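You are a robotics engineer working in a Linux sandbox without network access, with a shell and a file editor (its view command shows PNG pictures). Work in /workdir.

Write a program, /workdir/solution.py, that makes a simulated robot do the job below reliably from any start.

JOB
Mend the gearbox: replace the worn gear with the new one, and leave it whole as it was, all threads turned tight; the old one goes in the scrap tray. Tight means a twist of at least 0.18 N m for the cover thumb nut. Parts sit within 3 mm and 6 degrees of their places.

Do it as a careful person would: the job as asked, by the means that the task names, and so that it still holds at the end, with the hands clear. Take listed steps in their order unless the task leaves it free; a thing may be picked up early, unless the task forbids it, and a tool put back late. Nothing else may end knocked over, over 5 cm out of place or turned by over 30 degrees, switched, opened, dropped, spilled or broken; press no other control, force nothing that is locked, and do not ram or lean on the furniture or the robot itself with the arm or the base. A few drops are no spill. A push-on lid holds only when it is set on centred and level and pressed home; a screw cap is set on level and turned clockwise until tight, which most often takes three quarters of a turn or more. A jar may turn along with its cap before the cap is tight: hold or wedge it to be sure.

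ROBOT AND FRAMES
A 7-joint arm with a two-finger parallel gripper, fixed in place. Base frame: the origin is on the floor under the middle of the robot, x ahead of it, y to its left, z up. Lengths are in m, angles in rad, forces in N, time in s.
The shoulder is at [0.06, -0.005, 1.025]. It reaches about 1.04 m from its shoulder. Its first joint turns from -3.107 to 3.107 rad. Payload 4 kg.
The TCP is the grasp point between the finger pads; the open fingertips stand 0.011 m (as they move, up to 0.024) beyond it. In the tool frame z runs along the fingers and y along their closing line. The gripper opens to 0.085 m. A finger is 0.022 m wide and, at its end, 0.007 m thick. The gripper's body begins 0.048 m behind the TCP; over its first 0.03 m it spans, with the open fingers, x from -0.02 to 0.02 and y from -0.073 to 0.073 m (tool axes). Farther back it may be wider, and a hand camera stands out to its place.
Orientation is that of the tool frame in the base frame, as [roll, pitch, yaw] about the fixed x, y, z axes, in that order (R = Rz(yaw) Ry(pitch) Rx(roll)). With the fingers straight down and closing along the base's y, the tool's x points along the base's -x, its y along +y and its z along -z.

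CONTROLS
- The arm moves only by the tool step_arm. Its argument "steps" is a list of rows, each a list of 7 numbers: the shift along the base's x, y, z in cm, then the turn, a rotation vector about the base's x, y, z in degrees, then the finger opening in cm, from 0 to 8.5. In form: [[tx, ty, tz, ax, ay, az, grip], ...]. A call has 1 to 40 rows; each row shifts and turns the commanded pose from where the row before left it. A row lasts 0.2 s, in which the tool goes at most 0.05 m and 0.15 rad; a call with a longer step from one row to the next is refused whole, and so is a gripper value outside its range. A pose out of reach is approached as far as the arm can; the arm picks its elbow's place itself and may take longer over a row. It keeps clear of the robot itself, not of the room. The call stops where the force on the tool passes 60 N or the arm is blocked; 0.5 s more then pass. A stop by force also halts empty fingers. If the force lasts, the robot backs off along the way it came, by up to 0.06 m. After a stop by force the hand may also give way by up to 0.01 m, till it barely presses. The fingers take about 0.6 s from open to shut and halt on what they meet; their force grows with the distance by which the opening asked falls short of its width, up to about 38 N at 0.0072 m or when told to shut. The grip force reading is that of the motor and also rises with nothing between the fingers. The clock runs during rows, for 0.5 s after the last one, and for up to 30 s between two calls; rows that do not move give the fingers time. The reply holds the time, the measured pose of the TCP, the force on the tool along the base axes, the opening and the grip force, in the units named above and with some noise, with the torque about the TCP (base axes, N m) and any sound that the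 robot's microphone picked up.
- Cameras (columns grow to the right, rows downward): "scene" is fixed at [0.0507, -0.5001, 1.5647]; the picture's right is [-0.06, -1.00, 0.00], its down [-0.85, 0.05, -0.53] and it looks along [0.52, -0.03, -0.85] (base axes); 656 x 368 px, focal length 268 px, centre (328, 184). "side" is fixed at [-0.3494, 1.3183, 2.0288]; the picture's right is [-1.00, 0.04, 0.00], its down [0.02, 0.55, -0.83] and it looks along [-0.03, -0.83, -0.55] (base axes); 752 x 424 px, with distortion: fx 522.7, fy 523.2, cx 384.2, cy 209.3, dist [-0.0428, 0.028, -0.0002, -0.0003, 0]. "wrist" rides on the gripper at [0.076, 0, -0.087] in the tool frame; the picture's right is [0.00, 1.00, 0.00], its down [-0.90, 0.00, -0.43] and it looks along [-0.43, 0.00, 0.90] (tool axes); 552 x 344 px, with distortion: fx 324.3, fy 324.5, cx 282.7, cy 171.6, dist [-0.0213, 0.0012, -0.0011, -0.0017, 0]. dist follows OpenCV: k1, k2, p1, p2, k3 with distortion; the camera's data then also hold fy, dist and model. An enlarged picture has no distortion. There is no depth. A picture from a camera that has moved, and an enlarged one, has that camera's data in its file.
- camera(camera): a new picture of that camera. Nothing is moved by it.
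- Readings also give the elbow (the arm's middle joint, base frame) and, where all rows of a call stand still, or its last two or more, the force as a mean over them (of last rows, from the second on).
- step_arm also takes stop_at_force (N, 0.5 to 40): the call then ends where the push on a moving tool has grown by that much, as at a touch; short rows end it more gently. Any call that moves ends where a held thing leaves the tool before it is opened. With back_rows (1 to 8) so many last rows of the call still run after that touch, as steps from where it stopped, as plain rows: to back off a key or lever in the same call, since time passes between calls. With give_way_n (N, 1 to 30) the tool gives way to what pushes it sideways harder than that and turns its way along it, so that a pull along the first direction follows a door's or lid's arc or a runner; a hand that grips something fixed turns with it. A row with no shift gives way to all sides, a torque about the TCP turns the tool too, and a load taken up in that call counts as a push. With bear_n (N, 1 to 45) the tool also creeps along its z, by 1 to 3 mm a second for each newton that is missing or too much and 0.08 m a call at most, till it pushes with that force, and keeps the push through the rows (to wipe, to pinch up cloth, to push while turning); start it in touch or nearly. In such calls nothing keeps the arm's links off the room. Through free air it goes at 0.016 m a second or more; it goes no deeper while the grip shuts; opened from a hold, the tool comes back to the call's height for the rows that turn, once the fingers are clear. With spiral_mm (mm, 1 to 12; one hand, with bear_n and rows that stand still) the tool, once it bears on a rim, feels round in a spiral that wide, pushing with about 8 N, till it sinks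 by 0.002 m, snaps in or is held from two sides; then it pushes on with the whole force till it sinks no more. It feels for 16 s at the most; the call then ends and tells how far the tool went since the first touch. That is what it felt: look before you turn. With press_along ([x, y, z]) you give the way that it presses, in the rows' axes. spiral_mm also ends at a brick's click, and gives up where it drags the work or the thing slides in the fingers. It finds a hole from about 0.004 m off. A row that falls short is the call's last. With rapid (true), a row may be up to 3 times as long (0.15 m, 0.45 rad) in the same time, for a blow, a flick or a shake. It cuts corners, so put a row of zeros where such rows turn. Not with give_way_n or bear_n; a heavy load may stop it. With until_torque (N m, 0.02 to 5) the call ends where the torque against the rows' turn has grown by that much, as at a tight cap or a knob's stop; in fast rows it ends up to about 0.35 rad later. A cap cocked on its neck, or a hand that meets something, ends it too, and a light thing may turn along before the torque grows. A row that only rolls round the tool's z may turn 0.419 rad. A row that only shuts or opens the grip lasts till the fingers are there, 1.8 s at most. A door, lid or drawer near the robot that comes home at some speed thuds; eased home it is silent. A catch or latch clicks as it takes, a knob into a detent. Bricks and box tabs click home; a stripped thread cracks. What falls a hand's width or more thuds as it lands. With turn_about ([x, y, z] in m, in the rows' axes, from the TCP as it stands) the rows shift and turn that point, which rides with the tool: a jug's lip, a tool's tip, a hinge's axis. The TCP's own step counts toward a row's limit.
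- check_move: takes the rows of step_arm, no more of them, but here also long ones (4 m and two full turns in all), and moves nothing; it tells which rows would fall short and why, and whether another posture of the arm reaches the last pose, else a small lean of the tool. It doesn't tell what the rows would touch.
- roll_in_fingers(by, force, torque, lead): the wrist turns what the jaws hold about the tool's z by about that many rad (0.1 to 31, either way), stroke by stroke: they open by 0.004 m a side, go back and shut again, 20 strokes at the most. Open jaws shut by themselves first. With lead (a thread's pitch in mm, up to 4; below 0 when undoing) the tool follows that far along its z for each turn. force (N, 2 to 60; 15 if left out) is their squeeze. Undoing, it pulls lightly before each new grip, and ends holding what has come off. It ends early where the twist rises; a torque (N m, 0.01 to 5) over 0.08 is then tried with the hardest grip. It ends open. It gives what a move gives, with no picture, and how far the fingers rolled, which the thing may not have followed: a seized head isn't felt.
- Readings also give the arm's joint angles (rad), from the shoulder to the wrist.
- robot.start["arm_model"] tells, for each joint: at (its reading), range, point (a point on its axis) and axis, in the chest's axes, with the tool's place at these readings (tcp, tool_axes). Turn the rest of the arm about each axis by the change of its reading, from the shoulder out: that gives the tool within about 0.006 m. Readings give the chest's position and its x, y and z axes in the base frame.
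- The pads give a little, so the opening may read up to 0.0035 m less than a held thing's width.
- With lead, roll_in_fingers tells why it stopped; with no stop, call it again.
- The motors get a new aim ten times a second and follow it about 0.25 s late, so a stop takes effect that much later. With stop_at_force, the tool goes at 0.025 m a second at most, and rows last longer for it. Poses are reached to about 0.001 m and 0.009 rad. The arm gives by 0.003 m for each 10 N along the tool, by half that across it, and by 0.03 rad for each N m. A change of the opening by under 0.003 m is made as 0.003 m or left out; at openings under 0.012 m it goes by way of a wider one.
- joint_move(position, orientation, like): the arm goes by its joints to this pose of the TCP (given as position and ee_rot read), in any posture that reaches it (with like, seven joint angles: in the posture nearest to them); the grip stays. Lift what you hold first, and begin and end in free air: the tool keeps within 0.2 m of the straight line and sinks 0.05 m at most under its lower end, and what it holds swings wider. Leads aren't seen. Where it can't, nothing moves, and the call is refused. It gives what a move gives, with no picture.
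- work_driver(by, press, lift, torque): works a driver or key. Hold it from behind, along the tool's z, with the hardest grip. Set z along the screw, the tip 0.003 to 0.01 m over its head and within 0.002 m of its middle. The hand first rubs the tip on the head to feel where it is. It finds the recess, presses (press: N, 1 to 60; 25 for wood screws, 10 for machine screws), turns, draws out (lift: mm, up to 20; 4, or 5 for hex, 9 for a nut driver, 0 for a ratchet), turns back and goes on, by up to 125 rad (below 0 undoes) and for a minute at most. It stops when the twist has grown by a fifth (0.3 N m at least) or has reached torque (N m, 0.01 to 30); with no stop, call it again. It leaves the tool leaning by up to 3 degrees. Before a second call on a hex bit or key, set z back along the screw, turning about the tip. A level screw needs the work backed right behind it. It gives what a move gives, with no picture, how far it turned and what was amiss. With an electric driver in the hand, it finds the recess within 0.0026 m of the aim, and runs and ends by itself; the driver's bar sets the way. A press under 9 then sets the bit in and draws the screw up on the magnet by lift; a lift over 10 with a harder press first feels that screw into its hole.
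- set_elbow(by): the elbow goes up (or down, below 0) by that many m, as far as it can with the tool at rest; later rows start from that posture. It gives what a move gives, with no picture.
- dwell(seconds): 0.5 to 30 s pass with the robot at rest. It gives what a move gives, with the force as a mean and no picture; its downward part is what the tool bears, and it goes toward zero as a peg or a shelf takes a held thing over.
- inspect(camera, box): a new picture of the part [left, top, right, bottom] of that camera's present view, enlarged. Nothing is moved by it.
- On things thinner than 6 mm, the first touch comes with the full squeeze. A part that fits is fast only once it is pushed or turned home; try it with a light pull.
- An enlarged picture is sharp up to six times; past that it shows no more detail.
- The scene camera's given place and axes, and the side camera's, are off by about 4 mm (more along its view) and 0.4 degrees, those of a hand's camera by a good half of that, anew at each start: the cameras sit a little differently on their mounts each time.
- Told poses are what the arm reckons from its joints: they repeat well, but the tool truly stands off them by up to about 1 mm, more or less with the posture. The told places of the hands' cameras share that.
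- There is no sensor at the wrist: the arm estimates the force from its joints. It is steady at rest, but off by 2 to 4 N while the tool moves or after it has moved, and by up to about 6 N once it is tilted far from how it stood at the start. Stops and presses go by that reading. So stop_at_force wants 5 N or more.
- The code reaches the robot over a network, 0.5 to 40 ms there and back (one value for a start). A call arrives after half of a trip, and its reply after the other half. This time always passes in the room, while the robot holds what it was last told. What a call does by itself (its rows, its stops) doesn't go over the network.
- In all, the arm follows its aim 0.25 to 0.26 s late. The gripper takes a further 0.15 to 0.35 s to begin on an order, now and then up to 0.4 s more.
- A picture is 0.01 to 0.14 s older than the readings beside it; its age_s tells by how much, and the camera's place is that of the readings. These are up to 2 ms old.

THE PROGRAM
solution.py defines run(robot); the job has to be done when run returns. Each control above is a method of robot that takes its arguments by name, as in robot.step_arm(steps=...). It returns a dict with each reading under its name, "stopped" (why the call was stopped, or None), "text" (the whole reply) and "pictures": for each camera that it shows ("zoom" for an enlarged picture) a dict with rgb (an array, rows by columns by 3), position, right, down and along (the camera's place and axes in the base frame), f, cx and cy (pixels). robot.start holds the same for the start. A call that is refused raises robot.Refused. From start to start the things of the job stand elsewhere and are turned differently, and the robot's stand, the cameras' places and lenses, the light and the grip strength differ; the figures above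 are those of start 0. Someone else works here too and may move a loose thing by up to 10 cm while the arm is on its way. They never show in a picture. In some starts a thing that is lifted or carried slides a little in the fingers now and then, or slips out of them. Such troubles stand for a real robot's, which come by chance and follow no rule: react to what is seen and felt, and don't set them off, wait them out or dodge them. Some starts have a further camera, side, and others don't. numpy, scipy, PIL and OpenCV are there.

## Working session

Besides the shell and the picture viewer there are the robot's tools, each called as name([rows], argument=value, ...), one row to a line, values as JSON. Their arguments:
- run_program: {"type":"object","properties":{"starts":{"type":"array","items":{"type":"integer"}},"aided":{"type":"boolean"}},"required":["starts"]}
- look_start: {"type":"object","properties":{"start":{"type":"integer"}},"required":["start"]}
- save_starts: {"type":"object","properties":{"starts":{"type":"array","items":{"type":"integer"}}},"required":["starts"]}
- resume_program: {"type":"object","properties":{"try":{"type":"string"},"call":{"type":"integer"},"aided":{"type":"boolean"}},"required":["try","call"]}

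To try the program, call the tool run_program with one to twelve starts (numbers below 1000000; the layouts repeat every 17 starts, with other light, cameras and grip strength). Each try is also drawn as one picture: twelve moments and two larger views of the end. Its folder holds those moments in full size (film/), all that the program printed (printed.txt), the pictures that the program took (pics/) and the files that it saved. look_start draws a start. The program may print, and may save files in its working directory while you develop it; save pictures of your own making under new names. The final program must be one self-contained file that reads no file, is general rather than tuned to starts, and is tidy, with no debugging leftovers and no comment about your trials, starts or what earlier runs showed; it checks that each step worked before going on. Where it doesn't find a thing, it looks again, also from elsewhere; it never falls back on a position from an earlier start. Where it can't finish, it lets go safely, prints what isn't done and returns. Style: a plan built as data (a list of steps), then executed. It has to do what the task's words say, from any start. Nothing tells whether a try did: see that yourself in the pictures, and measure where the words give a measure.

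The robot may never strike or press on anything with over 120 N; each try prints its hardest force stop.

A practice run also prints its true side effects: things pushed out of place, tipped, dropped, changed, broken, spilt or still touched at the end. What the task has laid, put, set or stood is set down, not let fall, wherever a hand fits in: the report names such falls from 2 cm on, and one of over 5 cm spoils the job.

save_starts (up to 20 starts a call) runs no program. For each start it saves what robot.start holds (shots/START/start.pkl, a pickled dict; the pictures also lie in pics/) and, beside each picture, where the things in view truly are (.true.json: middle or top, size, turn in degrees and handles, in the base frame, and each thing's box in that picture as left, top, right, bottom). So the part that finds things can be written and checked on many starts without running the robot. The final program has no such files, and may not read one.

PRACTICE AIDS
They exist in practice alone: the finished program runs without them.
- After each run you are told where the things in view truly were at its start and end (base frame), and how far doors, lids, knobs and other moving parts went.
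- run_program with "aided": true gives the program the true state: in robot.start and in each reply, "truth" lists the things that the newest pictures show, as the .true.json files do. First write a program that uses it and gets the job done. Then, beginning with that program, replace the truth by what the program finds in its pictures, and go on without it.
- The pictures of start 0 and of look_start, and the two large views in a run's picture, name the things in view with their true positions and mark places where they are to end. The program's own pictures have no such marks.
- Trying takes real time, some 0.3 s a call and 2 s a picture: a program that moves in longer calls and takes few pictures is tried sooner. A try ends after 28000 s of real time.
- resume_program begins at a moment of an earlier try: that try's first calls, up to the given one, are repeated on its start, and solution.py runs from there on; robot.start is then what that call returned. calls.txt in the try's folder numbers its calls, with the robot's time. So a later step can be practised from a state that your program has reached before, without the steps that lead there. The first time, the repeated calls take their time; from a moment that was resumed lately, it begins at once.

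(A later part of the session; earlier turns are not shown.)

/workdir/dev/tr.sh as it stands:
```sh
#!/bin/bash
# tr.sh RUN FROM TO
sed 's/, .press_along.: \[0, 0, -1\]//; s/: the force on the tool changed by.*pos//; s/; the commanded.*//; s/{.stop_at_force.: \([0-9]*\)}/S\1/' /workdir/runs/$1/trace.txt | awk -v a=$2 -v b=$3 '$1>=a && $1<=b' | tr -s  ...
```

```bash
cd /workdir; cat src/e_arm.py src/f_world.py
```

```text
# ---------------------------------------------------------------- the arm

FLIP = np.diag([-1.0, 1.0, -1.0, 1.0])      # between the tool's frame and an upright one
UPPER_ARM, FOREARM, HAND = 420.8, 314.3, 309.5
REACH = 722                                 # of the wrist, with the elbow still bent
TWIST = 135                                 # how far the last joint is turned from its middle
PIVOT = 18                                  # from the TCP to what the fingers hold
GIVE = 0.6                                  # mm that the arm gives for each N of push
ROW_TIME, ROW_TURN, ROW_ROLL = 0.2, 7.6, 22.6


def lean_of(tool):
    """The rotation vector by which a tool leans from straight down."""
    axis = np.cross(UP, -tool[:3, 2])
    return axis / max(norm(axis), 1e-9) * tilt_of(tool @ FLIP)


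def angle_between(a, b):
    return np.degrees(np.arctan2(np.linalg.norm(np.cross(a, b), axis=-1), (a * b).sum(-1)))


class Arm:
    """Gathers rows with to(), circle() and jaws(), and sends them with go()."""

    def __init__(self, robot):
        self.robot, self.rows, self.grip = robot, [], 85.0
        self.snapped = False                # whether a snap has been heard since the last pop
        joints = 1000 * np.array(robot.start['arm_model']['point'])
        self.shoulder = 1000 * np.array(robot.start['chest position']) + (*joints[0, :2], joints[1, 2])
        self.note(robot.start)
        self.halt()

    def note(self, reply):
        self.tool = pose(1000 * np.array(reply['position']))
        self.tool[:3, :3] = Rotation.from_euler('xyz', reply['ee_rot']).as_matrix()
        self.opening, self.force = 1000 * reply['opening'], np.array(reply['contact_force'])
        self.last_joint, heard = math.degrees(reply['joint angles'][-1]), str(reply.get('heard'))
        if 'snap' in heard or 'pop' in heard:
            self.snapped = heard.rfind('snap') > heard.rfind('pop')

    def halt(self):
        """Let further rows start from where the tool is."""
        self.rows, self.aim = [], self.tool
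        self.twist = self.last_joint + wrap(self.posture(self.tool)[0] - self.last_joint)

    def posture(self, tools):
        """For tool poses: the twist of the last joint, the wrist's bend and its distance from the shoulder."""
        along = tools[..., :3, 2]
        wrist = tools[..., :3, 3] - HAND * along - self.shoulder
        span, level = np.linalg.norm(wrist, axis=-1), np.linalg.norm(wrist[..., :2], axis=-1)
        rise = (np.arctan2(wrist[..., 2], level)
                - np.arccos(np.clip((FOREARM ** 2 + span ** 2 - UPPER_ARM ** 2) / (2 * FOREARM * span), -1, 1)))
        forearm = wrist * (1, 1, 0) * (np.cos(rise) / level)[..., None] + np.sin(rise)[..., None] * UP
        hinge = np.cross(along, forearm)
        twist = np.arctan2(-(hinge * tools[..., :3, 0]).sum(-1), (hinge * tools[..., :3, 1]).sum(-1))
        return np.degrees(twist), angle_between(forearm, along), span

    def shortfall(self, tools):
        """By how many degrees tool poses would have to lean towards the shoulder to be in reach."""
        inward = self.shoulder - tools[..., :3, 3] - PIVOT * tools[..., :3, 2]
        far, length = np.linalg.norm(inward, axis=-1), HAND + PIVOT
        allowed = np.degrees(np.arccos(np.clip((far ** 2 + length ** 2 - REACH ** 2) / (2 * far * length), -1, 1)))
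        return np.maximum(angle_between(-tools[..., :3, 2], inward) - allowed, 0)

    def within_reach(self, tool):
        pivot = apply(tool, PIVOT * UP)
        axis = np.cross(self.shoulder - pivot, tool[:3, 2])
        return about(pivot, axis / norm(axis) * self.shortfall(tool)) @ tool

    def facing(self, point, twist=0.0, lean=0.0):
        """The tool at a point with its camera on the far side, then twisted, and leant to point outward."""
        return upright(point, bearing(point - self.shoulder) + 180) @ pose(turn=(0, lean, 0)) @ spin(twist) @ FLIP

    def add_row(self, tool):
        move, turn = np.round(tool[:3, 3] - self.aim[:3, 3], 1), np.round(turn_of(tool @ inv(self.aim)), 1)
        self.aim = pose(move) @ about(self.aim[:3, 3], turn) @ self.aim
        self.twist += wrap(self.posture(self.aim)[0] - self.twist)
        self.rows.append([*(move / 10).tolist(), *turn.tolist(), round(self.grip / 10, 2)])

    def to(self, target, speed=200.0):
        """Add a straight way to a pose. The hand turns the way round that its last joint allows."""
        ends = self.aim, target
        points, leans = [T[:3, 3] for T in ends], [lean_of(T) for T in ends]
        yaws = [yaw_of(pose(turn=-lean) @ T @ FLIP) for T, lean in zip(ends, leans)]
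        needed = (self.posture(target)[0] - self.twist
                  + wrap(bearing(points[1] - self.shoulder) - bearing(points[0] - self.shoulder)))
        swing = needed + wrap(yaws[1] - yaws[0] - needed)
        count = math.ceil(max(norm(points[1] - points[0]) / (ROW_TIME * speed),
                              math.hypot(swing, norm(leans[1] - leans[0])) / ROW_TURN, 1))
        for share in np.arange(1, count + 1) / count:
            self.add_row(self.within_reach(
                pose(points[0] + share * (points[1] - points[0]), leans[0] + share * (leans[1] - leans[0]))
                @ spin(yaws[0] + share * swing) @ FLIP))
        return self

    def rise(self, height, speed=200.0):
        return self.to(shift(z=height) @ self.aim, speed)

    def circle(self, point, angle, rise=0.0):
        """Add a turn about the upright line through a point, counter-clockwise from above."""
        start = self.aim
        rolls_only = norm((point - start[:3, 3])[:2]) < 0.2 and norm(lean_of(start)) < 0.2
        count = max(1, math.ceil(abs(angle) / (ROW_ROLL if rolls_only else ROW_TURN)))
        for share in np.arange(1, count + 1) / count:
            self.add_row(shift(z=share * rise) @ about(point, share * angle * UP) @ start)
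        return self

    def jaws(self, opening):
        self.grip = min(float(opening), 85.0)
        return self.wait(1)

    def wait(self, rows):
        self.rows += [[0.0] * 6 + [round(self.grip / 10, 2)]] * rows
        return self

    def go(self, **options):
        """Send the rows. True if a stop that the options ask for ended them."""
        rows, self.rows = self.rows, []
        for start in range(0, len(rows), 40):
            try:
                reply = self.robot.step_arm(steps=rows[start:start + 40], **options)
            except self.robot.Refused as refusal:
                self.halt()
                raise Trouble(f'the robot refused a move ({refusal})')
            self.note(reply)
            if reply['stopped']:
                self.halt()
                if not options or 'left the tool' in reply['stopped']:
                    raise Trouble(reply['stopped'])
                return True
        return False

    def press(self):
        """Press straight down, ever harder until something snaps in, then ease off again."""
        for force in 24, 34, 45:
            if not self.snapped:
                self.wait(8).go(bear_n=force, press_along=[0, 0, -1])
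        for _ in range(5):
            if self.force[2] > 4:
                self.halt()
                self.rise(GIVE * self.force[2], 25).go()
        self.halt()

    def arrive(self):
        """Send the rows, which lead through free air, and see that the tool gets to their end."""
        target = self.aim
        for _ in range(3):
            self.go()
            off = inv(target) @ self.tool
            if norm(off[:3, 3]) < 2 and norm(turn_of(off)) < 1.5:
                return
            self.halt()
            self.to(target, 100)
        self.halt()
        raise Trouble('the arm fell short')

    def lower(self, target, near):
        """Come straight down to a pose, slowly from near mm over it, until the hand touches or is a little beyond.

        Gives the height over the pose at which it ended.
        """
        def height():
            return self.tool[2, 3] - target[2, 3]

        if height() > near + 2 and self.to(shift(z=near) @ target, 25).go(stop_at_force=10):
            return height()
        self.halt()
        self.to(shift(z=height() - 2) @ target, 10).to(shift(z=-4) @ target, 10).go(stop_at_force=5)
        return height()


# ---------------------------------------------------------------- what stands where

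FOUND, SURE = 0.45, 0.6                     # the match from which a thing counts as seen: where expected, and elsewhere
FINEST = 3.3                                # pixels per mm beyond which the shapes are not true
CELL, EXTENT = 5.0, 560.0                   # of the map of the table


class World:
    """The things' poses and the bare parts of the table, as the cameras show them."""

    def __init__(self, robot, arm):
        self.robot, self.arm = robot, arm
        self.things = make_things()
        self.churn, self.pinion, self.crank = (self.things[name] for name in ('churn', 'pinion', 'crank'))
        self.held, self.grip, self.in_hand = None, None, None
        self.lenses = robot.start['pictures']
        self.mount = inv(arm.tool) @ camera_of(self.lenses['wrist'])
        self.crank_turn = 0.0
        self.map_middle = self.wood = self.bare = self.blocked = self.top = self.inland = None
        self.kept_for = {}
        self.churn.pose = np.eye(4)
        for part in self.things.values():
            if part.holds and part.name != 'new gear':
                part.pose = self.home(part)

    # -- bookkeeping

    @property
    def table(self):
        return self.churn.pose[2, 3]

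    def standing(self, *but):
        return [thing for thing in self.things.values()
                if thing.pose is not None and thing is not self.held and thing not in but]

    def bodies(self, *but):
        """The (shape, pose) of every known thing but these."""
        bodies = [(thing.shape, thing.pose) for thing in self.standing(*but)]
        if self.held and self.held not in but:
            bodies.append((self.held.shape, self.arm.tool @ self.in_hand))
        return bodies

    def home(self, part):
        return self.churn.pose @ upright(part.seat, self.crank_turn if part in (self.pinion, self.crank) else 0)

    def seat_of(self, part):
        """A part's home, but in line with the pinion if it goes on that."""
        seat = self.home(part)
        if part.seat[:2] == PINION_PIN and part is not self.pinion:
            seat[:2, 3] = apply(self.pinion.pose, (part.seat[2] + part.mouth - self.pinion.seat[2]) * UP)[:2]
        if part is self.crank:
            seat = seat @ spin(wrap(yaw_of(self.pinion.pose) - yaw_of(seat), 90))
        return seat

    def over_churn(self, point, margin=10.0):
        point = apply(inv(self.churn.pose), point)
        return norm(point[:2]) < LID_RADIUS + margin and point[2] > LID_HEIGHT

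    def on_churn(self, thing):
        return thing is self.churn or self.over_churn(apply(thing.pose, thing.middle))

    def in_tray(self, point):
        trays = [tray for tray in self.standing(self.churn) if not tray.holds]
        return any(abs(apply(inv(tray.pose), point)[:2]).max() < 62 for tray in trays)

    def on_pin(self, part):
        off = inv(self.home(part)) @ part.pose
        return norm(off[:2, 3]) < 4.5 and -5 < off[2, 3] < part.tip + 2 and tilt_of(off) < 6 + part.slop

    def seated(self, part):
        return part.pose is not None and self.on_pin(part) and part.pose[2, 3] - self.home(part)[2, 3] < 3

    def landmarks(self):
        """The churn and those parts on it that cannot shift."""
        fixed = [self.things[name] for name in ('cover', 'left nut', 'front nut')]
        return [self.churn] + [part for part in fixed if part is not self.held and self.seated(part)]

    def move_churn(self, motion):
        for thing in [thing for thing in self.standing() if self.on_churn(thing)]:
            thing.pose = motion @ thing.pose

    def square_up(self, gear, tray):
        """Of a gear's like turns, take the one in line with its tray and nearest to the churn's."""
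        yaw = yaw_of(self.churn.pose)
        if tray.pose is not None:
            yaw += wrap(yaw_of(tray.pose) - yaw, tray.period)
        gear.pose = gear.pose @ spin(gear.period * round(wrap(yaw - yaw_of(gear.pose)) / gear.period))

    # -- pictures

    def look(self, points=None, camera='wrist'):
        """A view from where the hand is, enlarged on the points if any are given."""
        whole = View(self.lenses[camera], self.arm.tool @ self.mount)
        size, corner, longest_f = whole.size, np.zeros(2), np.inf
        if points is not None:
            longest_f = whole.f * FINEST / whole.scale(points.mean(0))
            pixels = np.clip(whole.project(points), 0, whole.size)
            size = whole.size * np.clip(((np.ptp(pixels, axis=0) + 16) * 1.15 / whole.size).max(), 0.17, 1)
            corner = np.clip((pixels.min(0) + pixels.max(0) - size) / 2, 0, whole.size - size)
        reply = self.robot.inspect(camera=camera, box=[int(edge) for edge in (*corner, *(corner + size))])
        picture = reply['pictures']['zoom']
        if camera != 'wrist':
            return View(picture, camera_of(picture))
        hand = [(fingers(round(self.arm.opening)), self.arm.tool)]
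        return View(picture, whole.camera, hand, longest_f)

    def look_at(self, thing, place, margin=5.0):
        corners = apply(place, thing.corners)
        return self.look(np.vstack([corners + margin * heading(angle) for angle in (0, 120, 240)]))

    # -- following known things

    def fit_churn(self, views, scope=3.0):
        """Follow the churn where it has slid a little. True if it was seen."""
        marks = self.landmarks()
        motion, match = fit(views, [(thing.shape, thing.pose) for thing in marks], self.churn.pose,
                            (scope, scope, 0, 0, 0, 0), (scope, scope, 0.1, 0.01, 0.01, 0.5), self.bodies(*marks), 1.5)
        if match > FOUND:
            self.move_churn(motion)
        return match > FOUND

    def fit_thing(self, views, thing, guess, scope=5.0, rise=0.0, turn=12.0, tilt=0.5):
        """The pose near a guess in which a thing fits the views, and the match."""
        if abs(guess[2, 2]) > 0.95:
            turn = min(turn, (30 if thing is self.pinion else thing.period) / 2)
        frame = pose(apply(guess, thing.holds[0].centre if thing.holds else thing.middle))
        motion, match = fit(views, [(thing.shape, guess)], frame, (scope, scope, rise, 0, 0, turn),
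                            (scope, scope, max(rise, 0.5), tilt, tilt, max(turn, 0.01)), self.bodies(thing),
                            max(1.0, scope / 6, thing.radius / 50))
        return motion @ guess, match

    def fit_on_pin(self, views, part, yaw):
        """The pose in which a part on its pin fits the views, down in its seat or else caught higher up."""
        seat, found = upright(self.home(part)[:3, 3], yaw), []
        for height in np.arange(0, part.tip + 2, 4):
            for sag in SAGS if part is self.crank else [np.eye(4)]:
                place, match = self.fit_thing(views, part, shift(z=height) @ seat @ sag, scope=2, rise=bool(height),
                                              turn=18, tilt=part.slop / 3)
                found.append((match - 0.06 * bool(height), place, match))
            if max(found, key=first)[0] > 0.72:
                break
        return max(found, key=first)[1:]

    def see(self, thing, scope=8.0):
        """Look closely at a thing where it should be, and note its pose. True if it is there."""
        views = [self.look_at(thing, thing.pose, scope)]
        if thing.holds and self.on_pin(thing):
            place, match = self.fit_on_pin(views, thing, yaw_of(thing.pose))
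        else:
            place, match = self.fit_thing(views, thing, thing.pose, scope)
        if match > FOUND:
            thing.pose = place
        return match > FOUND

    def see_held(self):
        """Note how the held part sits in the fingers, which it may have slid in. True if it was seen."""
        part, tool = self.held, self.arm.tool
        views, body = [self.look_at(part, tool @ self.in_hand)], [(part.shape, tool @ self.in_hand)]
        frame = upright(apply(tool, (fingertip(self.arm.opening) - 6) * UP), bearing(tool[:3, 1]) - 90)
        roll = min(part.period / 2, 15 if part.round else 2)
        motion, match = fit(views, body, frame, (1, 0, 6, 0, 4, roll), (0.5, 0.5, 3, 0.3, 0.7, roll + 0.01))
        if match < FOUND + 0.15:
            moved, better = fit(views, body, frame, (9, 0, 9, 0, 50, roll), (3, 0.5, 9, 0.5, 50, roll + 0.01), step=1.5)
            if better > match + 0.1:
                motion, match = moved, better
        if match > FOUND:
            self.in_hand = inv(tool) @ motion @ tool @ self.in_hand
        return match > FOUND

    def see_pinion(self):
        """Note how the pinion leans and is turned on its pin."""
        guess = upright(self.home(self.pinion)[:3, 3], yaw_of(self.pinion.pose))
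        motion, match = fit([self.look_at(self.pinion, guess)], [(self.pinion.shape, guess)], guess,
                            (0, 0, 0, 2.4, 2.4, 15), (0.4, 0.4, 0.5, 2, 2, 15), self.bodies(self.pinion), 0.7)
        if match > FOUND - 0.1:
            self.pinion.pose = motion @ guess

    # -- finding things

    def find_lid(self, view):
        """Where in a view the churn stands, or None."""
        lid, found = self.churn.shape[:1], []
        for middle in blue_discs(view):
            guess = pose(middle - LID_HEIGHT * UP)
            motion, match = fit([view], [(lid, guess)], pose(middle), (12, 12, 12, 0, 0, 0),
                                (30, 30, 30, 0.01, 0.01, 0.01), step=4)
            if 300 < norm(middle - self.arm.shoulder) < 1000 and len(edges(view, lid, motion @ guess)[0]) > 20:
                found.append((match, (motion @ guess)[:3, 3]))
        match, foot = max(found, key=first, default=(0, None))
        return foot if match > 0.62 else None

    def find_churn(self, view):
        """Find the churn, with all that is on it, anywhere in a view. True if it was seen."""
        foot = self.find_lid(view)
        if foot is None:
            return False
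        if self.bare is not None:
            foot[2] = self.table
        self.move_churn(pose(foot - self.churn.pose[:3, 3]))
        marks, results = self.landmarks(), []
        rise = 3 if self.bare is None else 0.1
        for turn in range(0, 360, 20):
            turned = about(foot, turn * UP)
            motion, match = fit([view], [(thing.shape, turned @ thing.pose) for thing in marks], pose(foot),
                                (2, 2, 0, 0, 0, 10), (3, 3, rise, 0.01, 0.01, 20), step=2)
            results.append((match, motion @ turned))
        self.move_churn(max(results, key=first)[1])
        return self.fit_churn([view])

    def calibrate(self, views, pads):
        """Find how the camera truly sits on the hand, from views of the churn all round and one of the finger pads."""
        faces, tool, marks = pad_faces(self.arm.opening), self.arm.tool, self.landmarks()
        pads.hand = ()
        told = [(view, view.camera) for view in (pads, *views)]

        def mounted(x):
            for view, camera in told:
                view.camera = camera @ pose(x[:3], x[3:6])

        def slid(x):
            return self.churn.pose @ upright(x[6:9], x[9]) @ inv(self.churn.pose)

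        def sightings(x):
            mounted(x)
            return [(pads, faces, tool, ())] + [(view, thing.shape, slid(x) @ thing.pose, self.bodies(thing))
                                                for view in views for thing in marks]

        motion, _ = fit([pads], [(faces, tool)], tool, (6, 6, 6, 0, 0, 0), (3, 3, 3, 0.01, 0.01, 0.01))
        start = np.r_[(inv(pads.camera) @ inv(motion) @ pads.camera)[:3, 3], np.zeros(7)]
        mounted(start)
        self.move_churn(fit(views, [(thing.shape, thing.pose) for thing in marks], self.churn.pose,
                            (7, 7, 7, 0, 0, 0), (7, 7, 7, 0.01, 0.01, 2), self.bodies(*marks), 1.5)[0])
        x, match = refine(sightings, start, (3, 3, 3, 0.25, 0.25, 0.25, 3, 3, 3, 1))
        if match < FOUND:
            raise Trouble('the gearbox does not look as it should')
        mounted(x)
        self.mount = self.mount @ pose(x[:3], x[3:6])
        self.move_churn(slid(x))

    def find_crank(self, views):
        """Note which way the crank points."""
        guesses = [self.churn.pose @ upright(self.crank.seat, turn) @ SAGS[0] for turn in range(0, 360, 20)]
        place, match = max((self.fit_thing(views, self.crank, guess, scope=2, turn=10, tilt=3) for guess in guesses),
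                           key=second)
        if match < FOUND:
            raise Trouble('the crank is not to be seen')
        self.crank_turn = yaw_of(inv(self.churn.pose) @ place)
        self.crank.pose, self.pinion.pose = place, self.home(self.pinion)

    def floors(self, view, pixel, thing):
        """The spots, on the table or on the churn, over which a pixel may show a thing."""
        eye, ray = view.camera[:3, 3], view.rays(np.array([pixel], float))[0]
        covered = self.things['cover'] in self.landmarks()
        for height in 1, LID_HEIGHT, 122, COVER_HEIGHT if covered else 134:
            spot = eye + ray * (self.table + height + thing.middle[2] - eye[2]) / min(ray[2], -0.05)
            if height > 1:
                possible = thing.holds and self.over_churn(spot, 0)
            else:
                behind = view.hidden(spot[None], [(self.churn.shape[:2], self.churn.pose)])[0]
                possible = not behind and self.top[self.cell_of(spot)]
            if possible:
                yield spot - thing.middle[2] * UP

    def shows(self, view, thing, place):
        """Whether a view would show most of a thing in a pose."""
        points = apply(place, thing.skin[::1 + len(thing.skin) // 100])
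        points = points[points[:, 2] >= np.median(points[:, 2])]
        return np.mean(view.shows(view.project(points)) & ~view.hidden(points, self.bodies(thing), 0)) > 0.65

    def suspects(self, view, thing):
        """Spots where a view shows something that may be the thing, likeliest first."""
        size = 2 * thing.radius * view.f / (view.camera[2, 3] - self.table)
        scores, spots = promise(view, thing, self.bodies(thing), size), []
        for _ in range(40):
            pixel = cv2.minMaxLoc(scores)[3]
            cv2.circle(scores, pixel, round(0.6 * size), 0, -1)
            spots += self.floors(view, pixel, thing)
        return spots[:10 if thing.holds else 3]

    def evidence(self, view, thing, place, match):
        """How much speaks for a thing in a pose: its edges borne out, and its colour rather than the table's."""
        own, wood = (likeness(view, thing.shape, place, colour) for colour in (thing.colour, self.wood))
        edge_count = len(edges(view, thing.shape, place, self.bodies(thing))[0])
        return (match - 0.25) * math.sqrt(edge_count) * (0.3 + own) * (1 if own > wood else 0.5)

    def candidates(self, view, thing):
        """The poses in which a view may show a thing, likeliest first."""
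        step, spots, found = max(2.0, thing.radius / 18), self.suspects(view, thing), []
        others = [other for other in self.standing(thing, self.churn) if bool(other.holds) == bool(thing.holds)]
        guesses = [sweep(view, thing, thing.turns(rest), spot, 0.6 * thing.radius, step)
                   for spot in spots for rest in (UPRIGHT, *thing.rests)]
        guesses += [shift(z=height) @ self.home(thing) for height in (0, thing.mouth) if thing.holds]
        for guess in guesses:
            apart = [norm(apply(other.pose, other.middle) - apply(guess, thing.middle))
                     > 0.5 * min(other.radius, thing.radius, 20) for other in others]
            if all(apart) and self.shows(view, thing, guess):
                place, match = self.fit_thing([view], thing, guess, step, turn=4, tilt=2 if thing.holds else 0.1)
                if match > 0.3:
                    found.append((self.evidence(view, thing, place, match), place))
        return [place for _, place in sorted(found, key=first, reverse=True)]

    def search(self, view, thing, least=SURE):
        """Search a view for a thing, and look closely at what may be it. True if it was found."""
        tried = []
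        for place in self.candidates(view, thing):
            middle = apply(place, thing.middle)
            if len(tried) < 3 and all(norm(middle - other) > 6 for other in tried):
                tried.append(middle)
                if self.identify(thing, place, least):
                    return True
        return False

    def identify(self, thing, place, least=SURE):
        """Look closely at what lies near a pose. True if it is the thing, whose pose is then noted."""
        view, found = self.look_at(thing, place, 10), []
        spot = np.r_[apply(place, thing.middle)[:2], apply(place, thing.corners)[:, 2].min()]
        rise = 4 * self.over_churn(spot + 5 * UP)
        if not rise:
            spot[2] = self.table + TRAY_FLOOR * self.in_tray(spot) * bool(thing.holds)
        for guess in place, *(sweep(view, thing, thing.turns(rest), spot, 7, 1.4) for rest in (UPRIGHT, *thing.rests)):
            place, match = self.fit_thing([view], thing, guess, 2, rise, turn=6, tilt=4 if thing.holds else 0.1)
            match -= 0.02 * max(abs(apply(place, thing.corners)[:, 2].min() - spot[2]) - 4 - 2 * rise, 0)
            found.append((self.evidence(view, thing, place, match), match, place))
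        _, match, place = max(found, key=first)
        if thing.holds and rise and tilt_of(place) < 20 and norm((place - self.home(thing))[:2, 3]) < 12:
            pinned, nearly = self.fit_on_pin([view], thing, yaw_of(place))
            if nearly > match - 0.08:
                place, match = pinned, nearly
        rivals = [self.wood] + [other.colour for other in self.things.values() if other.shape is thing.shape]
        own, *others = (likeness(view, thing.shape, place, colour) for colour in (thing.colour, *rivals))
        if match < least or own < max(0.15 if thing.holds else 0.55, *others) or not self.shows(view, thing, place):
            return False
        thing.pose = levelled(thing, place)
        return True

    # -- the map of the table

    def cell_of(self, point):
        return tuple(np.round((point - self.map_middle + EXTENT)[:2].clip(0, 2 * EXTENT) / CELL).astype(int).tolist())

    def avoid(self, point, radius):
        """Take the table around a point for no longer bare."""
        cv2.circle(self.bare, self.cell_of(point)[::-1], round(radius / CELL), 0, -1)

    def map_table(self, views):
        """Note where around the churn the table is bare, and where behind it something else may stand."""
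        across = np.arange(-EXTENT, EXTENT + 1, CELL)
        offsets = grid(across, across, [0.0])
        cells, square_shape = offsets + self.churn.pose[:3, 3], (len(across), len(across))
        colours, clear, covered = [], [], np.zeros(len(cells), bool)
        for view in views:
            pixels = view.project(cells)
            shown = view.shows(pixels)
            shown[shown] = ~view.hidden(cells[shown], (), 2)
            behind = shown.copy()
            behind[shown] = view.hidden(cells[shown], self.bodies(), 2)
            covered |= behind
            clear.append(shown & ~behind)
            colours.append(view.colours(pixels.reshape(*square_shape, 2)).reshape(-1, 3))
        colours, clear = np.array(colours), np.array(clear)
        self.wood = np.median(colours[clear & (np.linalg.norm(offsets, axis=1) < 170)], axis=0)
        hues, wood = hue_of(tone_of(colours)), hue_of(tone_of(self.wood))
        wooden = (hues @ wood > 0.45 * wood @ wood) & (np.linalg.norm(hues - wood, axis=2) < 0.4)
        bare = ((clear & wooden).any(0) | (covered & ~clear.any(0))).reshape(square_shape).astype(np.uint8)
        self.bare = cv2.morphologyEx(cv2.morphologyEx(bare, cv2.MORPH_OPEN, None), cv2.MORPH_CLOSE, None, iterations=2)
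        self.map_middle = self.churn.pose[:3, 3]
        far = offsets @ heading(bearing(self.map_middle - self.arm.shoulder)) > LID_RADIUS + 20
        self.blocked = far.reshape(square_shape) & (self.bare == 0)
        whole = cv2.fillConvexPoly(np.zeros_like(bare), cv2.convexHull(cv2.findNonZero(self.bare)), 1)
        self.top = whole & ~self.blocked
        self.inland = CELL * cv2.distanceTransform(whole | self.blocked, cv2.DIST_L2, 5)


def levelled(thing, place):
    """A pose, stood upright if it nearly is."""
    if tilt_of(place) > 4:
        return place
    return about(apply(place, thing.middle), -lean_of(place @ FLIP)) @ place
```

```bash
cd /workdir; ls runs/024_start124 runs/024_start124/film; for s in 112 113 114 115 116 117 118 119 120 124 127 128; do echo "== $s"; grep -v '^Done' runs/024_start$s/printed.txt | cut -c1-150 | head -12; done
```

```text
runs/024_start124:
calls.txt
film
film.png
log.pkl
pics
printed.txt
solution.py
trace.txt

runs/024_start124/film:
00_0s.png
01_31s.png
02_76s.png
03_102s.png
04_130s.png
05_174s.png
06_262s.png
07_342s.png
08_430s.png
09_536s.png
10_754s.png
11_857s.png
== 112
== 113
front thumb nut: stopped in row 5: the held thing left the tool; the commanded pose is now the measured one
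front thumb nut: it does not come free
== 114
== 115
cover: stopped in row 5: the held thing left the tool; the commanded pose is now the measured one
crank: stopped in row 5: the held thing left the tool; the commanded pose is now the measured one
crank: it is not where it was put
== 116
== 117
new gear: stopped in row 6: the held thing left the tool; the commanded pose is now the measured one
cover: stopped in row 4: the held thing left the tool; the commanded pose is now the measured one
== 118
== 119
== 120
cover: stopped in row 8: the held thing left the tool; the commanded pose is now the measured one
crank: stopped in row 7: the held thing left the tool; the commanded pose is now the measured one
crank: stopped in row 5: the held thing left the tool; the commanded pose is now the measured one
== 124
cover: stopped in row 8: the held thing left the tool; the commanded pose is now the measured one
== 127
cover: stopped in row 7: the held thing left the tool; the commanded pose is now the measured one
left thumb nut: stopped in row 4: the held thing left the tool; the commanded pose is now the measured one
== 128
```

```bash
cd /workdir; cat dev/hooks.py; grep -n -i "new gear\|cover" runs/024_start124/trace.txt | cut -c1-170 | tr -s ' ' | head -50
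```

```text
# ================= DEV HOOKS =================
import pickle as _pk, time as _time, traceback as _tb
np.set_printoptions(suppress=True, precision=1, linewidth=200)
_T = []
_S = {'clock': 0, 'n': 0, 'm': None, 'truth': None, 'pic': 0}
def _say(*a): _T.append(f"{_S['n']:4d} {_S['clock']:6.1f} " + ' '.join(str(x) for x in a))
def _loc(p): return apply(inv(_S['m'].world.churn.pose), p) if _S['m'] else p
def _desc(T):
    o = inv(_S['m'].world.churn.pose) @ T
    return f'{o[:3, 3]} yaw {yaw_of(o):.1f} tilt {tilt_of(o):.1f}'
class _Tap:
    def __init__(s, robot): s.robot, s.start, s.Refused, s.log = robot, robot.start, robot.Refused, []
    def __getattr__(s, name):
        def call(**kw):
            try: r = getattr(s.robot, name)(**kw)
            except s.Refused as e:
                _say('REFUSED', name, e, kw); s.log.append((name, kw, str(e))); raise
            _S['n'] += 1; _S['clock'] = r.get('clock', _S['clock'])
            slim = dict(r); slim['pictures'] = {c: {k: v for k, v in p.items() if k != 'rgb'} for c, p in (r.get('pictures') or {}).items()}
            s.log.append((name, kw, slim))
            if 'truth' in r: _S['truth'] = r['truth']
            if name == 'step_arm':
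                err = (np.array(r['position'])*1000 - _S['m'].arm.aim[:3, 3]) if _S['m'] else 0
                _say('   step', len(kw['steps']), {k: v for k, v in kw.items() if k != 'steps'} or '', _loc(np.array(r['position'])*1000), 'err', err, 'F', r['contact_force'], 'T', r['wrist_torque'][2], 'o', round(r['opening']*1000, 1), 'q7', round(math.degrees(r['joint angles'][-1])), (r['stopped'] or '')[:90], *[v for k, v in r.items() if 'sound' in k or 'hear' in k])
            return r
        return call
_NAMES = {'cap': 'cap', 'crank': 'red churn', 'collar': 'collar', 'cover': 'gear cover', 'pinion': 'pinion', 'green gear': 'green', 'worn gear': 'worn', 'new gear': 'new gear', 'left thumb nut': 'nut', 'front thumb nut': 'nut', 'churn': 'cream churn', 'scrap tray': 'scrap'}
def _vs(thing, T):
    t = _S['truth']
    if t is None or T is None or thing.name not in _NAMES: return ''
    t = t['things'] if isinstance(t, dict) else t
    mid = apply(T, thing.middle)
    c = [(np.array(x.get('centre', x.get('top')))*1000, x) for x in t if _NAMES[thing.name] in x['name']]
    if not c: return ''
    p, x = min(c, key=lambda q: norm(q[0] - mid))
    return f"| est-true {(mid - p) @ _S['m'].world.churn.pose[:3, :3]} dyaw {wrap(yaw_of(T) - x['yaw'], thing.period or 1):.1f} true tilt {x.get('tilt')}"
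def _wrap(cls, name, after=None, before=False):
    old = getattr(cls, name)
    def new(self, *a, **k):
        names = [x.name if isinstance(x, Thing) else x for x in a if isinstance(x, (Thing, str, int, float))]
        if before: _say(name, *names)
        t0 = _time.process_time()
        try: r = old(self, *a, **k)
        except Trouble as e:
            if before: _say(name, 'TROUBLE', e)
            raise
        if after: _say(' ', name, *names, after(self, r, *a), f'({_time.process_time() - t0:.1f}s)')
        return r
    setattr(cls, name, new)
_M = []
_fit = fit
def fit(*a, **k):
    r = _fit(*a, **k); _M.append(round(r[1], 2)); return r
def _ms():
    out = _M[-8:]; _M.clear(); return out
_wrap(World, 'see', lambda w, r, t, *a: f'{r} {_ms()} {_desc(t.pose)} {_vs(t, t.pose)}')
_wrap(World, 'identify', lambda w, r, t, p, *a: f'{r} {_ms()} like {_L[-4:]} {_desc(t.pose if r else p)} {_vs(t, t.pose if r else p)}')
_L = []
_likeness = likeness
def likeness(*a):
    r = _likeness(*a); _L.append(round(r, 2)); return r
_wrap(World, 'search', lambda w, r, v, t, *a: f'{r} {_ms()}')
_wrap(World, 'see_held', lambda w, r: f'{r} {_ms()} {w.held.name} in hand {w.in_hand[:3, 3]} lean {lean_of(inv(w.in_hand))} {_vs(w.held, w.arm.tool @ w.in_hand)}')
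_wrap(World, 'see_pinion', lambda w, r: f'{_ms()} {_desc(w.pinion.pose)} {_vs(w.pinion, w.pinion.pose)}')
_wrap(World, 'fit_churn', lambda w, r, *a: f'{r} {_ms()} {w.churn.pose[:3, 3]} yaw {yaw_of(w.churn.pose):.2f} {_vs(w.churn, w.churn.pose)}')
_wrap(World, 'calibrate', lambda w, r, *a: f'{w.mount[:3, 3]} {w.churn.pose[:3, 3]} {_vs(w.churn, w.churn.pose)}')
_wrap(World, 'find_crank', lambda w, r, *a: f'{max(_M)} {_ms() and ""} {_desc(w.crank.pose)}')
_wrap(Planner, 'grip_for', lambda p, r, *a: f'{r.tool[:3, 3]} lean {lean_of(r.tool)} width {r.width:.0f} cost {r.cost} {"ROUGH" * r.rough}')
_wrap(Planner, 'place_for', lambda p, r, *a: f'{r[2]} {_desc(r[0])}')
_wrap(Arm, 'lower', lambda a, r, *x: f'height {r:.1f}')
for _n in 'bring grasp lift unscrew screw_on insert turn_home press_home start_thread release back_off find true_up check locate_churn'.split(): _wrap(Mechanic, _n, before=True)
PLAN[:] = [(st[0], getattr(Mechanic, st[1].__name__) if st[1].__name__ != 'bring' else Mechanic.bring, *st[2:]) for st in PLAN]
_init = Mechanic.__init__
def _new_init(self, robot): _init(self, robot); _S['m'] = self
Mechanic.__init__ = _new_init
_run = run
def run(robot):
    tap = _Tap(robot)
    try: _run(tap)
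    except Exception: print(_tb.format_exc()[-1500:])
    finally:
        open('trace.txt', 'w').write('\n'.join(_T) + '\n')
        start = dict(robot.start)
        _pk.dump((start, tap.log), open('log.pkl', 'wb'))
16: 18 33.3 identify new gear 0.6 True [0.38, 0.35, 0.21, 0.63, 0.86, 0.25, 0.59, 0.59] like [0.94, 0.15, 0.94, 0.14] [-273.9 -90.1 4.1] yaw 143.9 tilt 0.0 | est
17: 18 33.3 search new gear True [] (11.6s)
134: 97 315.4 bring cover table
135: 97 315.4 grasp cover table
139: 100 318.7 see cover True [0.52, 0.47, 0.4, 0.36, 0.38, 0.36, 0.33, 0.33] [ 0.2 0.1 148. ] yaw 0.2 tilt 0.2 | est-true [-0.1 0.2 0.5] dyaw -0.1 true tilt 0 (1
145: 103 326.4 back_off cover
147: 104 328.5 grasp cover table
148: 104 328.5 find cover
151: 107 332.0 identify cover 0.6 True [0.56, 0.52, 0.53, 0.42, 0.4, 0.38, 0.37, 0.37] like [0.01, 0.88, 0.01, 0.88] [ 0.2 0.2 148.5] yaw 0.8 tilt 0.0 | est-true [-
152: 107 332.0 search cover 0.6 True [] (5.9s)
156: 110 342.4 see cover True [0.75] [ -0.2 0. 147.9] yaw 0.6 tilt 0.1 | est-true [-0.4 0.8 0.4] dyaw -0.1 true tilt 0 (0.2s)
163: 115 354.8 see_held True [0.72] cover in hand [ 4.9 -13.3 32. ] lean [-0. -0.1 0. ] | est-true [-0.6 0.2 0.3] dyaw -0.8 true tilt 0 (0.2s)
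167: 117 358.5 release cover
169: 119 360.4 see cover True [0.82] [155.5 31.4 0.6] yaw 90.2 tilt 0.1 | est-true [-0. 0.5 1.2] dyaw -0.4 true tilt 0 (0.3s)
228: 156 422.6 bring new gear seat
229: 156 422.6 grasp new gear seat
232: 158 429.5 see new gear False [0.15] [-272.8 -92.3 4. ] yaw 3.0 tilt 0.0 | est-true [ 20.5 -23.6 0.1] dyaw 0.4 true tilt 0 (0.3s)
233: 160 429.5 identify new gear 0.6 True [0.25, 0.28, 0.23, 0.7, 0.83, 0.25, 0.42, 0.3] like [0.93, 0.16, 0.93, 0.13] [-293.3 -69.4 4. ] yaw 144.4 tilt 0.0 | est-
234: 160 429.5 search new gear True [] (10.9s)
237: 162 445.2 see new gear True [0.81] [-293.5 -69.6 4.5] yaw 144.4 tilt 0.2 | est-true [-0.2 -0.8 0.6] dyaw 0.4 true tilt 0 (0.1s)
245: 168 455.2 see_held True [0.7] new gear in hand [-0.4 0. 34.8] lean [ 0.1 0.2 -0. ] | est-true [ 0.2 -0.1 -0.6] dyaw 0.2 true tilt 0 (0.2s)
246: 168 455.2 insert new gear
251: 171 462.2 turn_home new gear
252: 171 462.2 release new gear
255: 174 464.1 see new gear True [0.81] [ 0. -0.1 114.1] yaw 0.4 tilt 0.1 | est-true [-0.2 0.2 0.2] dyaw -0.5 true tilt 0 (0.2s)
312: 209 522.9 bring cover seat
313: 209 522.9 grasp cover seat
316: 211 527.1 see cover True [0.82] [155.7 32.4 0.5] yaw 90.3 tilt 0.1 | est-true [-0.1 0.9 1.1] dyaw -0.4 true tilt 0 (0.2s)
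324: 217 536.0 see_held True [0.74] cover in hand [ 4.4 -13. 33.5] lean [ 0. 0.1 -0. ] | est-true [ 0.5 -0.7 -0.5] dyaw 0.8 true tilt 0 (0.2s)
325: 217 536.0 insert cover
331: 221 545.7 release cover
334: 224 547.4 see cover True [0.45, 0.31, 0.34, 0.29, 0.31, 0.28, 0.33, 0.28] [ -0.3 0. 147.8] yaw 0.8 tilt 0.3 | est-true [-0. 0.9 0.4] dyaw -0.2 true tilt 0 (
516: 357 854.4 see cover True [0.75] [ -0.6 -0. 148.2] yaw 1.0 tilt 0.1 | est-true [-0.5 -0.2 0.8] dyaw 0.5 true tilt 0 (0.2s)
```

View /workdir/runs/024_start124/film.png

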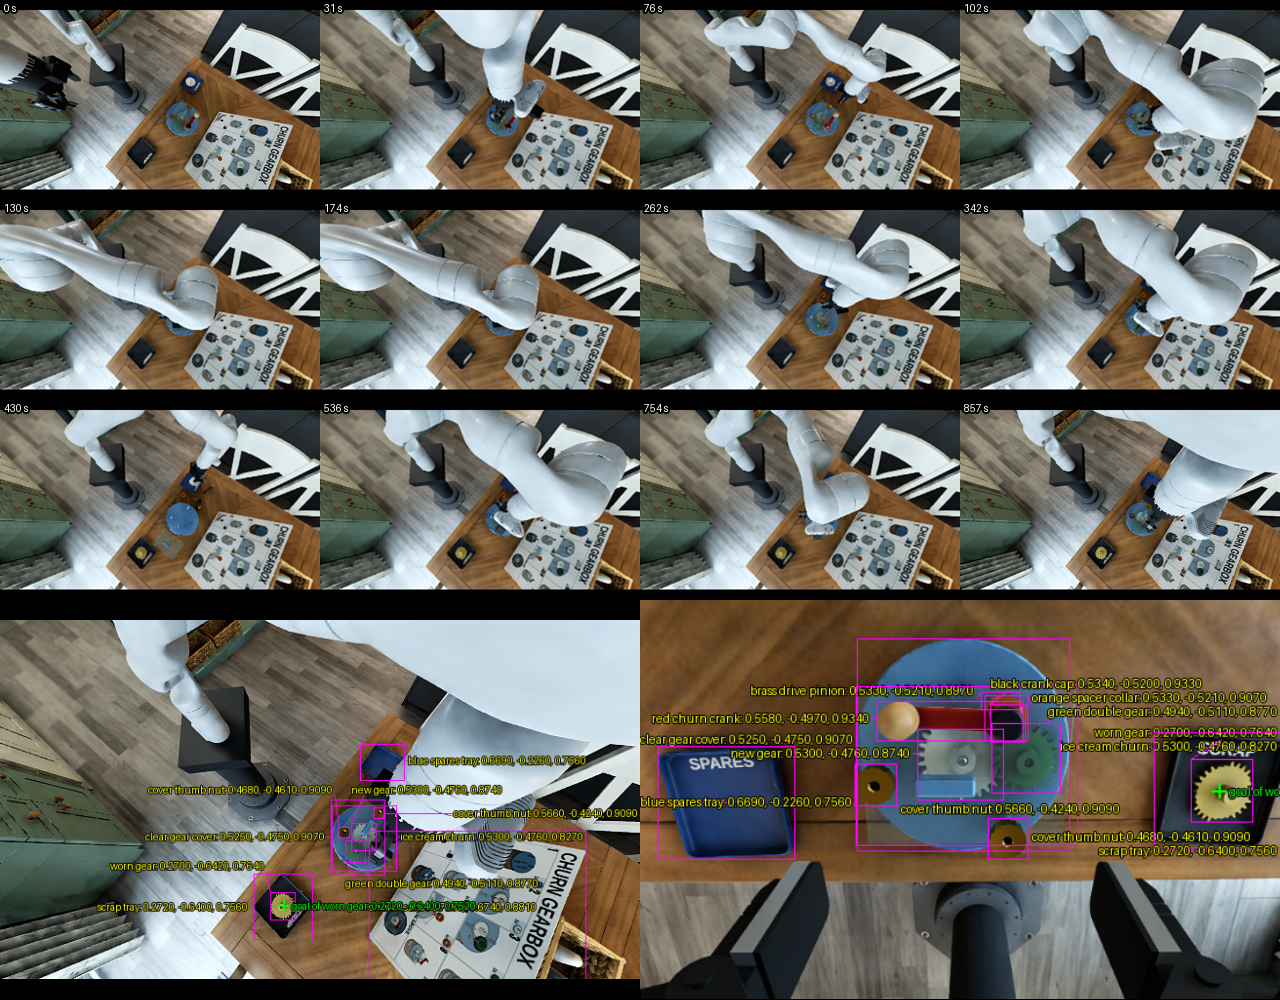

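```bash
cd /workdir; echo == 120; grep -n "worn\|scrap" runs/024_start120/trace.txt | tr -s ' ' | cut -c1-200 | head -20; echo == 115; n=$(grep "TROUBLE it is not where" runs/024_start115/trace.txt | head -1 | awk '{print $1}'); W=200 dev/tr.sh 024_start115 $((n-18)) $((n+16))
```

```text
== 120
11: 15 32.1 identify scrap tray 0.6 False [0.92, 0.47, 0.43, 0.71, 0.61] like [0.3, 0.0, 0.84, 0.3] [-300.5 -70.2 0.9] yaw -177.5 tilt 0.0 | est-true [-566.8 -17.2 5.3] dyaw 3.4 true tilt None (0.3s)
12: 16 32.1 identify scrap tray 0.6 False [0.4, 0.43] like [0.75, 0.96, 0.07, 0.75] [-473.3 -36.2 1. ] yaw -179.8 tilt 0.0 | est-true [-739.7 16.8 5.3] dyaw 1.0 true tilt None (0.4s)
13: 17 32.1 identify scrap tray 0.6 False [0.35, 0.36] like [0.61, 0.85, 0.08, 0.61] [-171.9 -168.9 1. ] yaw -179.9 tilt 0.0 | est-true [-438.3 -116. 5.3] dyaw 0.9 true tilt None (0.4s)
14: 17 32.1 search scrap tray False [] (1.9s)
20: 22 48.8 identify scrap tray 0.6 True [0.62, 0.47, 0.37, 0.65, 0.79] like [0.92, 0.14, 0.09, 0.92] [264.1 -52.9 0.2] yaw 179.0 tilt 0.0 | est-true [-2.2 0. 0.5] dyaw -0.1 true tilt 0 (0.4s)
21: 22 48.8 search scrap tray True [] (1.4s)
208: 144 400.8 bring worn gear scrap tray
209: 144 400.8 grasp worn gear scrap tray
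210: 144 400.8 grip_for scrap tray [ 0. 0. 34.9] lean [ 0. -0. 0.] width 20 cost 0.0 (0.2s)
213: 147 403.7 see worn gear True [0.75] [ -0. -0. 113.6] yaw 0.2 tilt 0.1 | est-true [ 0.3 0.2 -0.1] dyaw -0.0 true tilt 0 (0.1s)
218: 150 409.6 place_for scrap tray scrap tray [264.2 -52.4 4.2] yaw -29.8 tilt 0.0 (0.0s)
220: 152 414.0 see scrap tray 12 True [0.6] [264.1 -52.2 -0.1] yaw 179.2 tilt 0.3 | est-true [-2.3 0.2 0.2] dyaw -0.0 true tilt 0 (0.2s)
221: 153 414.0 see_held True [0.82] worn gear in hand [-0.2 0. 34.4] lean [-0.1 0.1 0. ] | est-true [ 0.5 0.4 -0.6] dyaw -0.4 true tilt 0 (0.2s)
225: 155 418.2 release worn gear
227: 157 420.5 see worn gear True [0.77] [264.4 -52.1 3.8] yaw -29.5 tilt 0.1 | est-true [0.8 0.2 0.1] dyaw 0.3 true tilt 0 (0.2s)
== 115
 307 758.5 step 17 [ 158.7 -100.1 222. ] err [-184. 6. -9.8] F [1.3, -0.1, -0.6] T -0.03 o 0.0 q7 -101 stopped in row 5: the held thing left the tool
 307 758.5 back_off crank
 308 760.8 step 6 [158.5 -99.5 267.1] err [ 0.6 -0.2 0.1] F [-1.9, -1.0, -0.5] T -0.21 o 8.2 q7 -105 
 308 760.8 grasp crank seat
 308 760.8 find crank
 309 765.3 step 20 [151.4 -64.4 300. ] err [ 0.2 -0.1 0. ] F [0.0, -0.1, -0.2] T -0.12 o 8.2 q7 20 
 311 765.3 identify crank 0.6 False [0.49, 0.24, 0.4, 0.36, 0.55, 0.56, 0.37, 0.43] like [0.77, 0.83, 0.04, 0.83] [239. 38.9 1. ] yaw 64.5 tilt 0.1 | est-true [14.1 -3.7 11.7] dyaw 4.3 true tilt 124 (
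 312 765.3 identify crank 0.6 False [0.49, 0.45, 0.38, 0.4] like [0.94, 0.8, 0.75, 0.8] [200.2 -39.5 1. ] yaw -117.1 tilt 0.1 | est-true [ 4.7 -22.8 11.6] dyaw -177.3 true tilt 124 (0.7s)
 313 765.3 identify crank 0.6 True [0.46, 0.42, 0.6, 0.45] like [0.93, 0.58, 0.12, 0.58] [232.8 41.6 11.2] yaw 61.9 tilt 90.9 | est-true [ 25.7 -10.6 -0.4] dyaw 1.8 true tilt 124 (0.8s)
 313 765.3 search crank 0.6 True [] (9.3s)
 313 765.3 grip_for seat [-9. 12.3 1.7] lean [-90.9 0.5 0. ] width 41 cost 0.0 ROUGH (17.9s)
 314 799.8 step 30 [229.9 33.1 68.5] err [ 0.5 -0.1 -0. ] F [-0.8, -1.7, 0.0] T -0.03 o 55.8 q7 -103 
 315 799.8 see crank True [0.5] [234.7 40.2 11.2] yaw 57.9 tilt 91.0 | est-true [ 24.8 -12.2 -0.5] dyaw -2.3 true tilt 124 (0.3s)
 316 802.8 step 10 S8 [231.6 32.1 23.6] err [ 0.3 -0.5 0.2] F [-0.4, -1.2, 0.6] T -0.08 o 55.8 q7 -106 
 317 804.3 step 1 [231.5 32.3 24. ] err [ 0.5 -0.6 0.6] F [-0.9, -2.0, 3.4] T -0.06 o 9.9 q7 -106 
 317 804.3 lift 10
 318 805.2 step 2 S12 [231.5 32.1 33.6] err [ 0.4 -0.4 0.2] F [-0.5, -3.2, 0.1] T -0.03 o 9.9 q7 -106 
 318 805.2 place_for seat way station [-157.8 9.1 11.1] yaw -60.0 tilt 90.0 (14.0s)
 319 827.9 step 40 [-162.9 16.3 196.8] err [ 0.1 -0.2 144.8] F [0.5, -1.5, -0.3] T 0.06 o 9.9 q7 91 
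 320 830.0 step 8 [-162.8 16.6 52.2] err [ 0.2 -0.5 0.2] F [1.4, -2.3, -0.4] T 0.03 o 9.9 q7 94 
 321 830.0 see_held False [0.18, 0.31] crank in hand [-5.6 -6.7 12.8] lean [-90.9 0.5 0. ] | est-true [ 1. -6.5 -10.8] dyaw -58.4 true tilt 90 (0.7s)
 322 832.3 step 5 S10 [-163.1 15.9 29. ] err [-0.1 0.2 0. ] F [-0.3, -2.4, 0.3] T -0.02 o 9.9 q7 94 
 323 834.1 step 6 S5 [-163.4 16.9 24.3] err [ 0.8 -0.3 4.3] F [1.7, -1.8, 1.0] T -0.09 o 9.9 q7 94 stopped in row 6
 323 834.1 lower 5 height 0.3 (0.0s)
 323 834.1 release crank
 324 835.9 step 4 [-162.6 16.3 69.3] err [-0.9 -0.1 0. ] F [0.2, -1.8, 0.1] T -0.11 o 18.4 q7 93 
 325 835.9 see crank False [0.31] [-157.8 9.1 11.1] yaw -60.0 tilt 90.0 | est-true [ -6.3 -11.4 0. ] dyaw -55.2 true tilt 90 (0.3s)
 325 835.9 release TROUBLE it is not where it was put
 325 835.9 back_off crank
 326 838.5 step 6 [-163.1 16.2 114.5] err [-0.6 0.3 0.2] F [1.0, -2.2, 1.3] T -0.19 o 26.5 q7 92 
 326 838.5 grasp crank seat
 326 838.5 find crank
 327 842.3 step 16 [-192.5 26.5 300. ] err [-0.7 -0.1 0. ] F [0.4, -2.1, -0.3] T 0.01 o 26.5 q7 16 
 329 842.3 identify crank 0.6 True [0.38, 0.42, 0.39, 0.47, 0.73, 0.36, 0.37, 0.73] like [0.55, 0.77, 0.55, 0.77] [-156.2 14.7 11.7] yaw -4.8 tilt 95.0 | est-true [-0.5 0.6 -1.9] dyaw 0.1 true tilt 90
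 329 842.3 search crank 0.6 True [] (8.0s)
 329 842.3 grip_for seat [-65.8 -17.7 25.7] lean [97.5 -0. 0. ] width 22 cost 12.0 (15.6s)
 330 869.7 step 15 [-218.8 47. 70.7] err [-0.8 -0.6 -0.1] F [-1.3, -1.5, -1.6] T 0.0 o 36.4 q7 1 
 331 869.7 see crank True [0.62] [-155.6 14.1 11.8] yaw -4.6 tilt 94.9 | est-true [-0. -0.1 -1.8] dyaw 0.3 true tilt 90 (0.2s)
 332 872.3 step 9 S8 [-218.9 46.1 25.8] err [-0.5 -0.1 -0.1] F [0.6, -0.9, 0.0] T -0.2 o 36.4 q7 2 
 333 873.4 step 1 [-218.9 46.1 25.8] err [-0.5 -0.1 -0.1] F [0.5, -0.8, 0.0] T -0.19 o 21.8 q7 2 
 333 873.4 lift 10
 334 874.5 step 2 S12 [-218.5 45.7 36.6] err [-1.1 -0.1 0.7] F [-0.5, -1.7, -0.9] T -0.08 o 21.8 q7 2 
 334 874.5 place_for seat way station [-130.3 72.5 11.1] yaw 60.0 tilt 90.0 (11.4s)
 335 891.7 step 26 [-184.5 28.1 56.8] err [-0.6 -0.3 0.1] F [0.9, -0.3, -0.3] T 0.02 o 21.8 q7 71 
 336 891.7 see_held True [0.42, 0.59] crank in hand [-27.5 64.9 13. ] lean [86. 0.1 -0. ] | est-true [-0.3 -0.4 5.7] dyaw -1.7 true tilt 85 (0.4s)
 336 891.7 place_for seat way station [-143.9 87.8 11.1] yaw 90.0 tilt 90.0 (16.4s)
 337 913.5 step 22 [-170.4 21.7 49.9] err [-0.6 0.1 -0.4] F [0.9, -2.4, 0.9] T -0.11 o 21.8 q7 90 
 338 913.5 see_held True [0.66] crank in hand [-27.6 64.9 13.1] lean [85.9 0.1 -0. ] | est-true [-1.1 -1.2 5.6] dyaw -1.1 true tilt 96 (0.2s)
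 339 915.2 step 5 S10 [-170.2 22.2 29.1] err [-0.4 -0.3 1.7] F [0.3, -1.1, 2.3] T -0.13 o 21.8 q7 91 
 340 916.8 step 7 S5 [-170.8 22.2 25.9] err [-0. 0.1 7.5] F [-1.0, -0.4, 1.1] T 0.0 o 21.8 q7 91 stopped in row 5
 340 916.8 lower 5 height 3.5 (0.0s)
 340 916.8 release crank
 341 919.3 step 4 [-170.4 21.7 70.7] err [-0.6 0.1 -0.2] F [0.4, -0.4, -0.2] T -0.13 o 29.9 q7 90 
```

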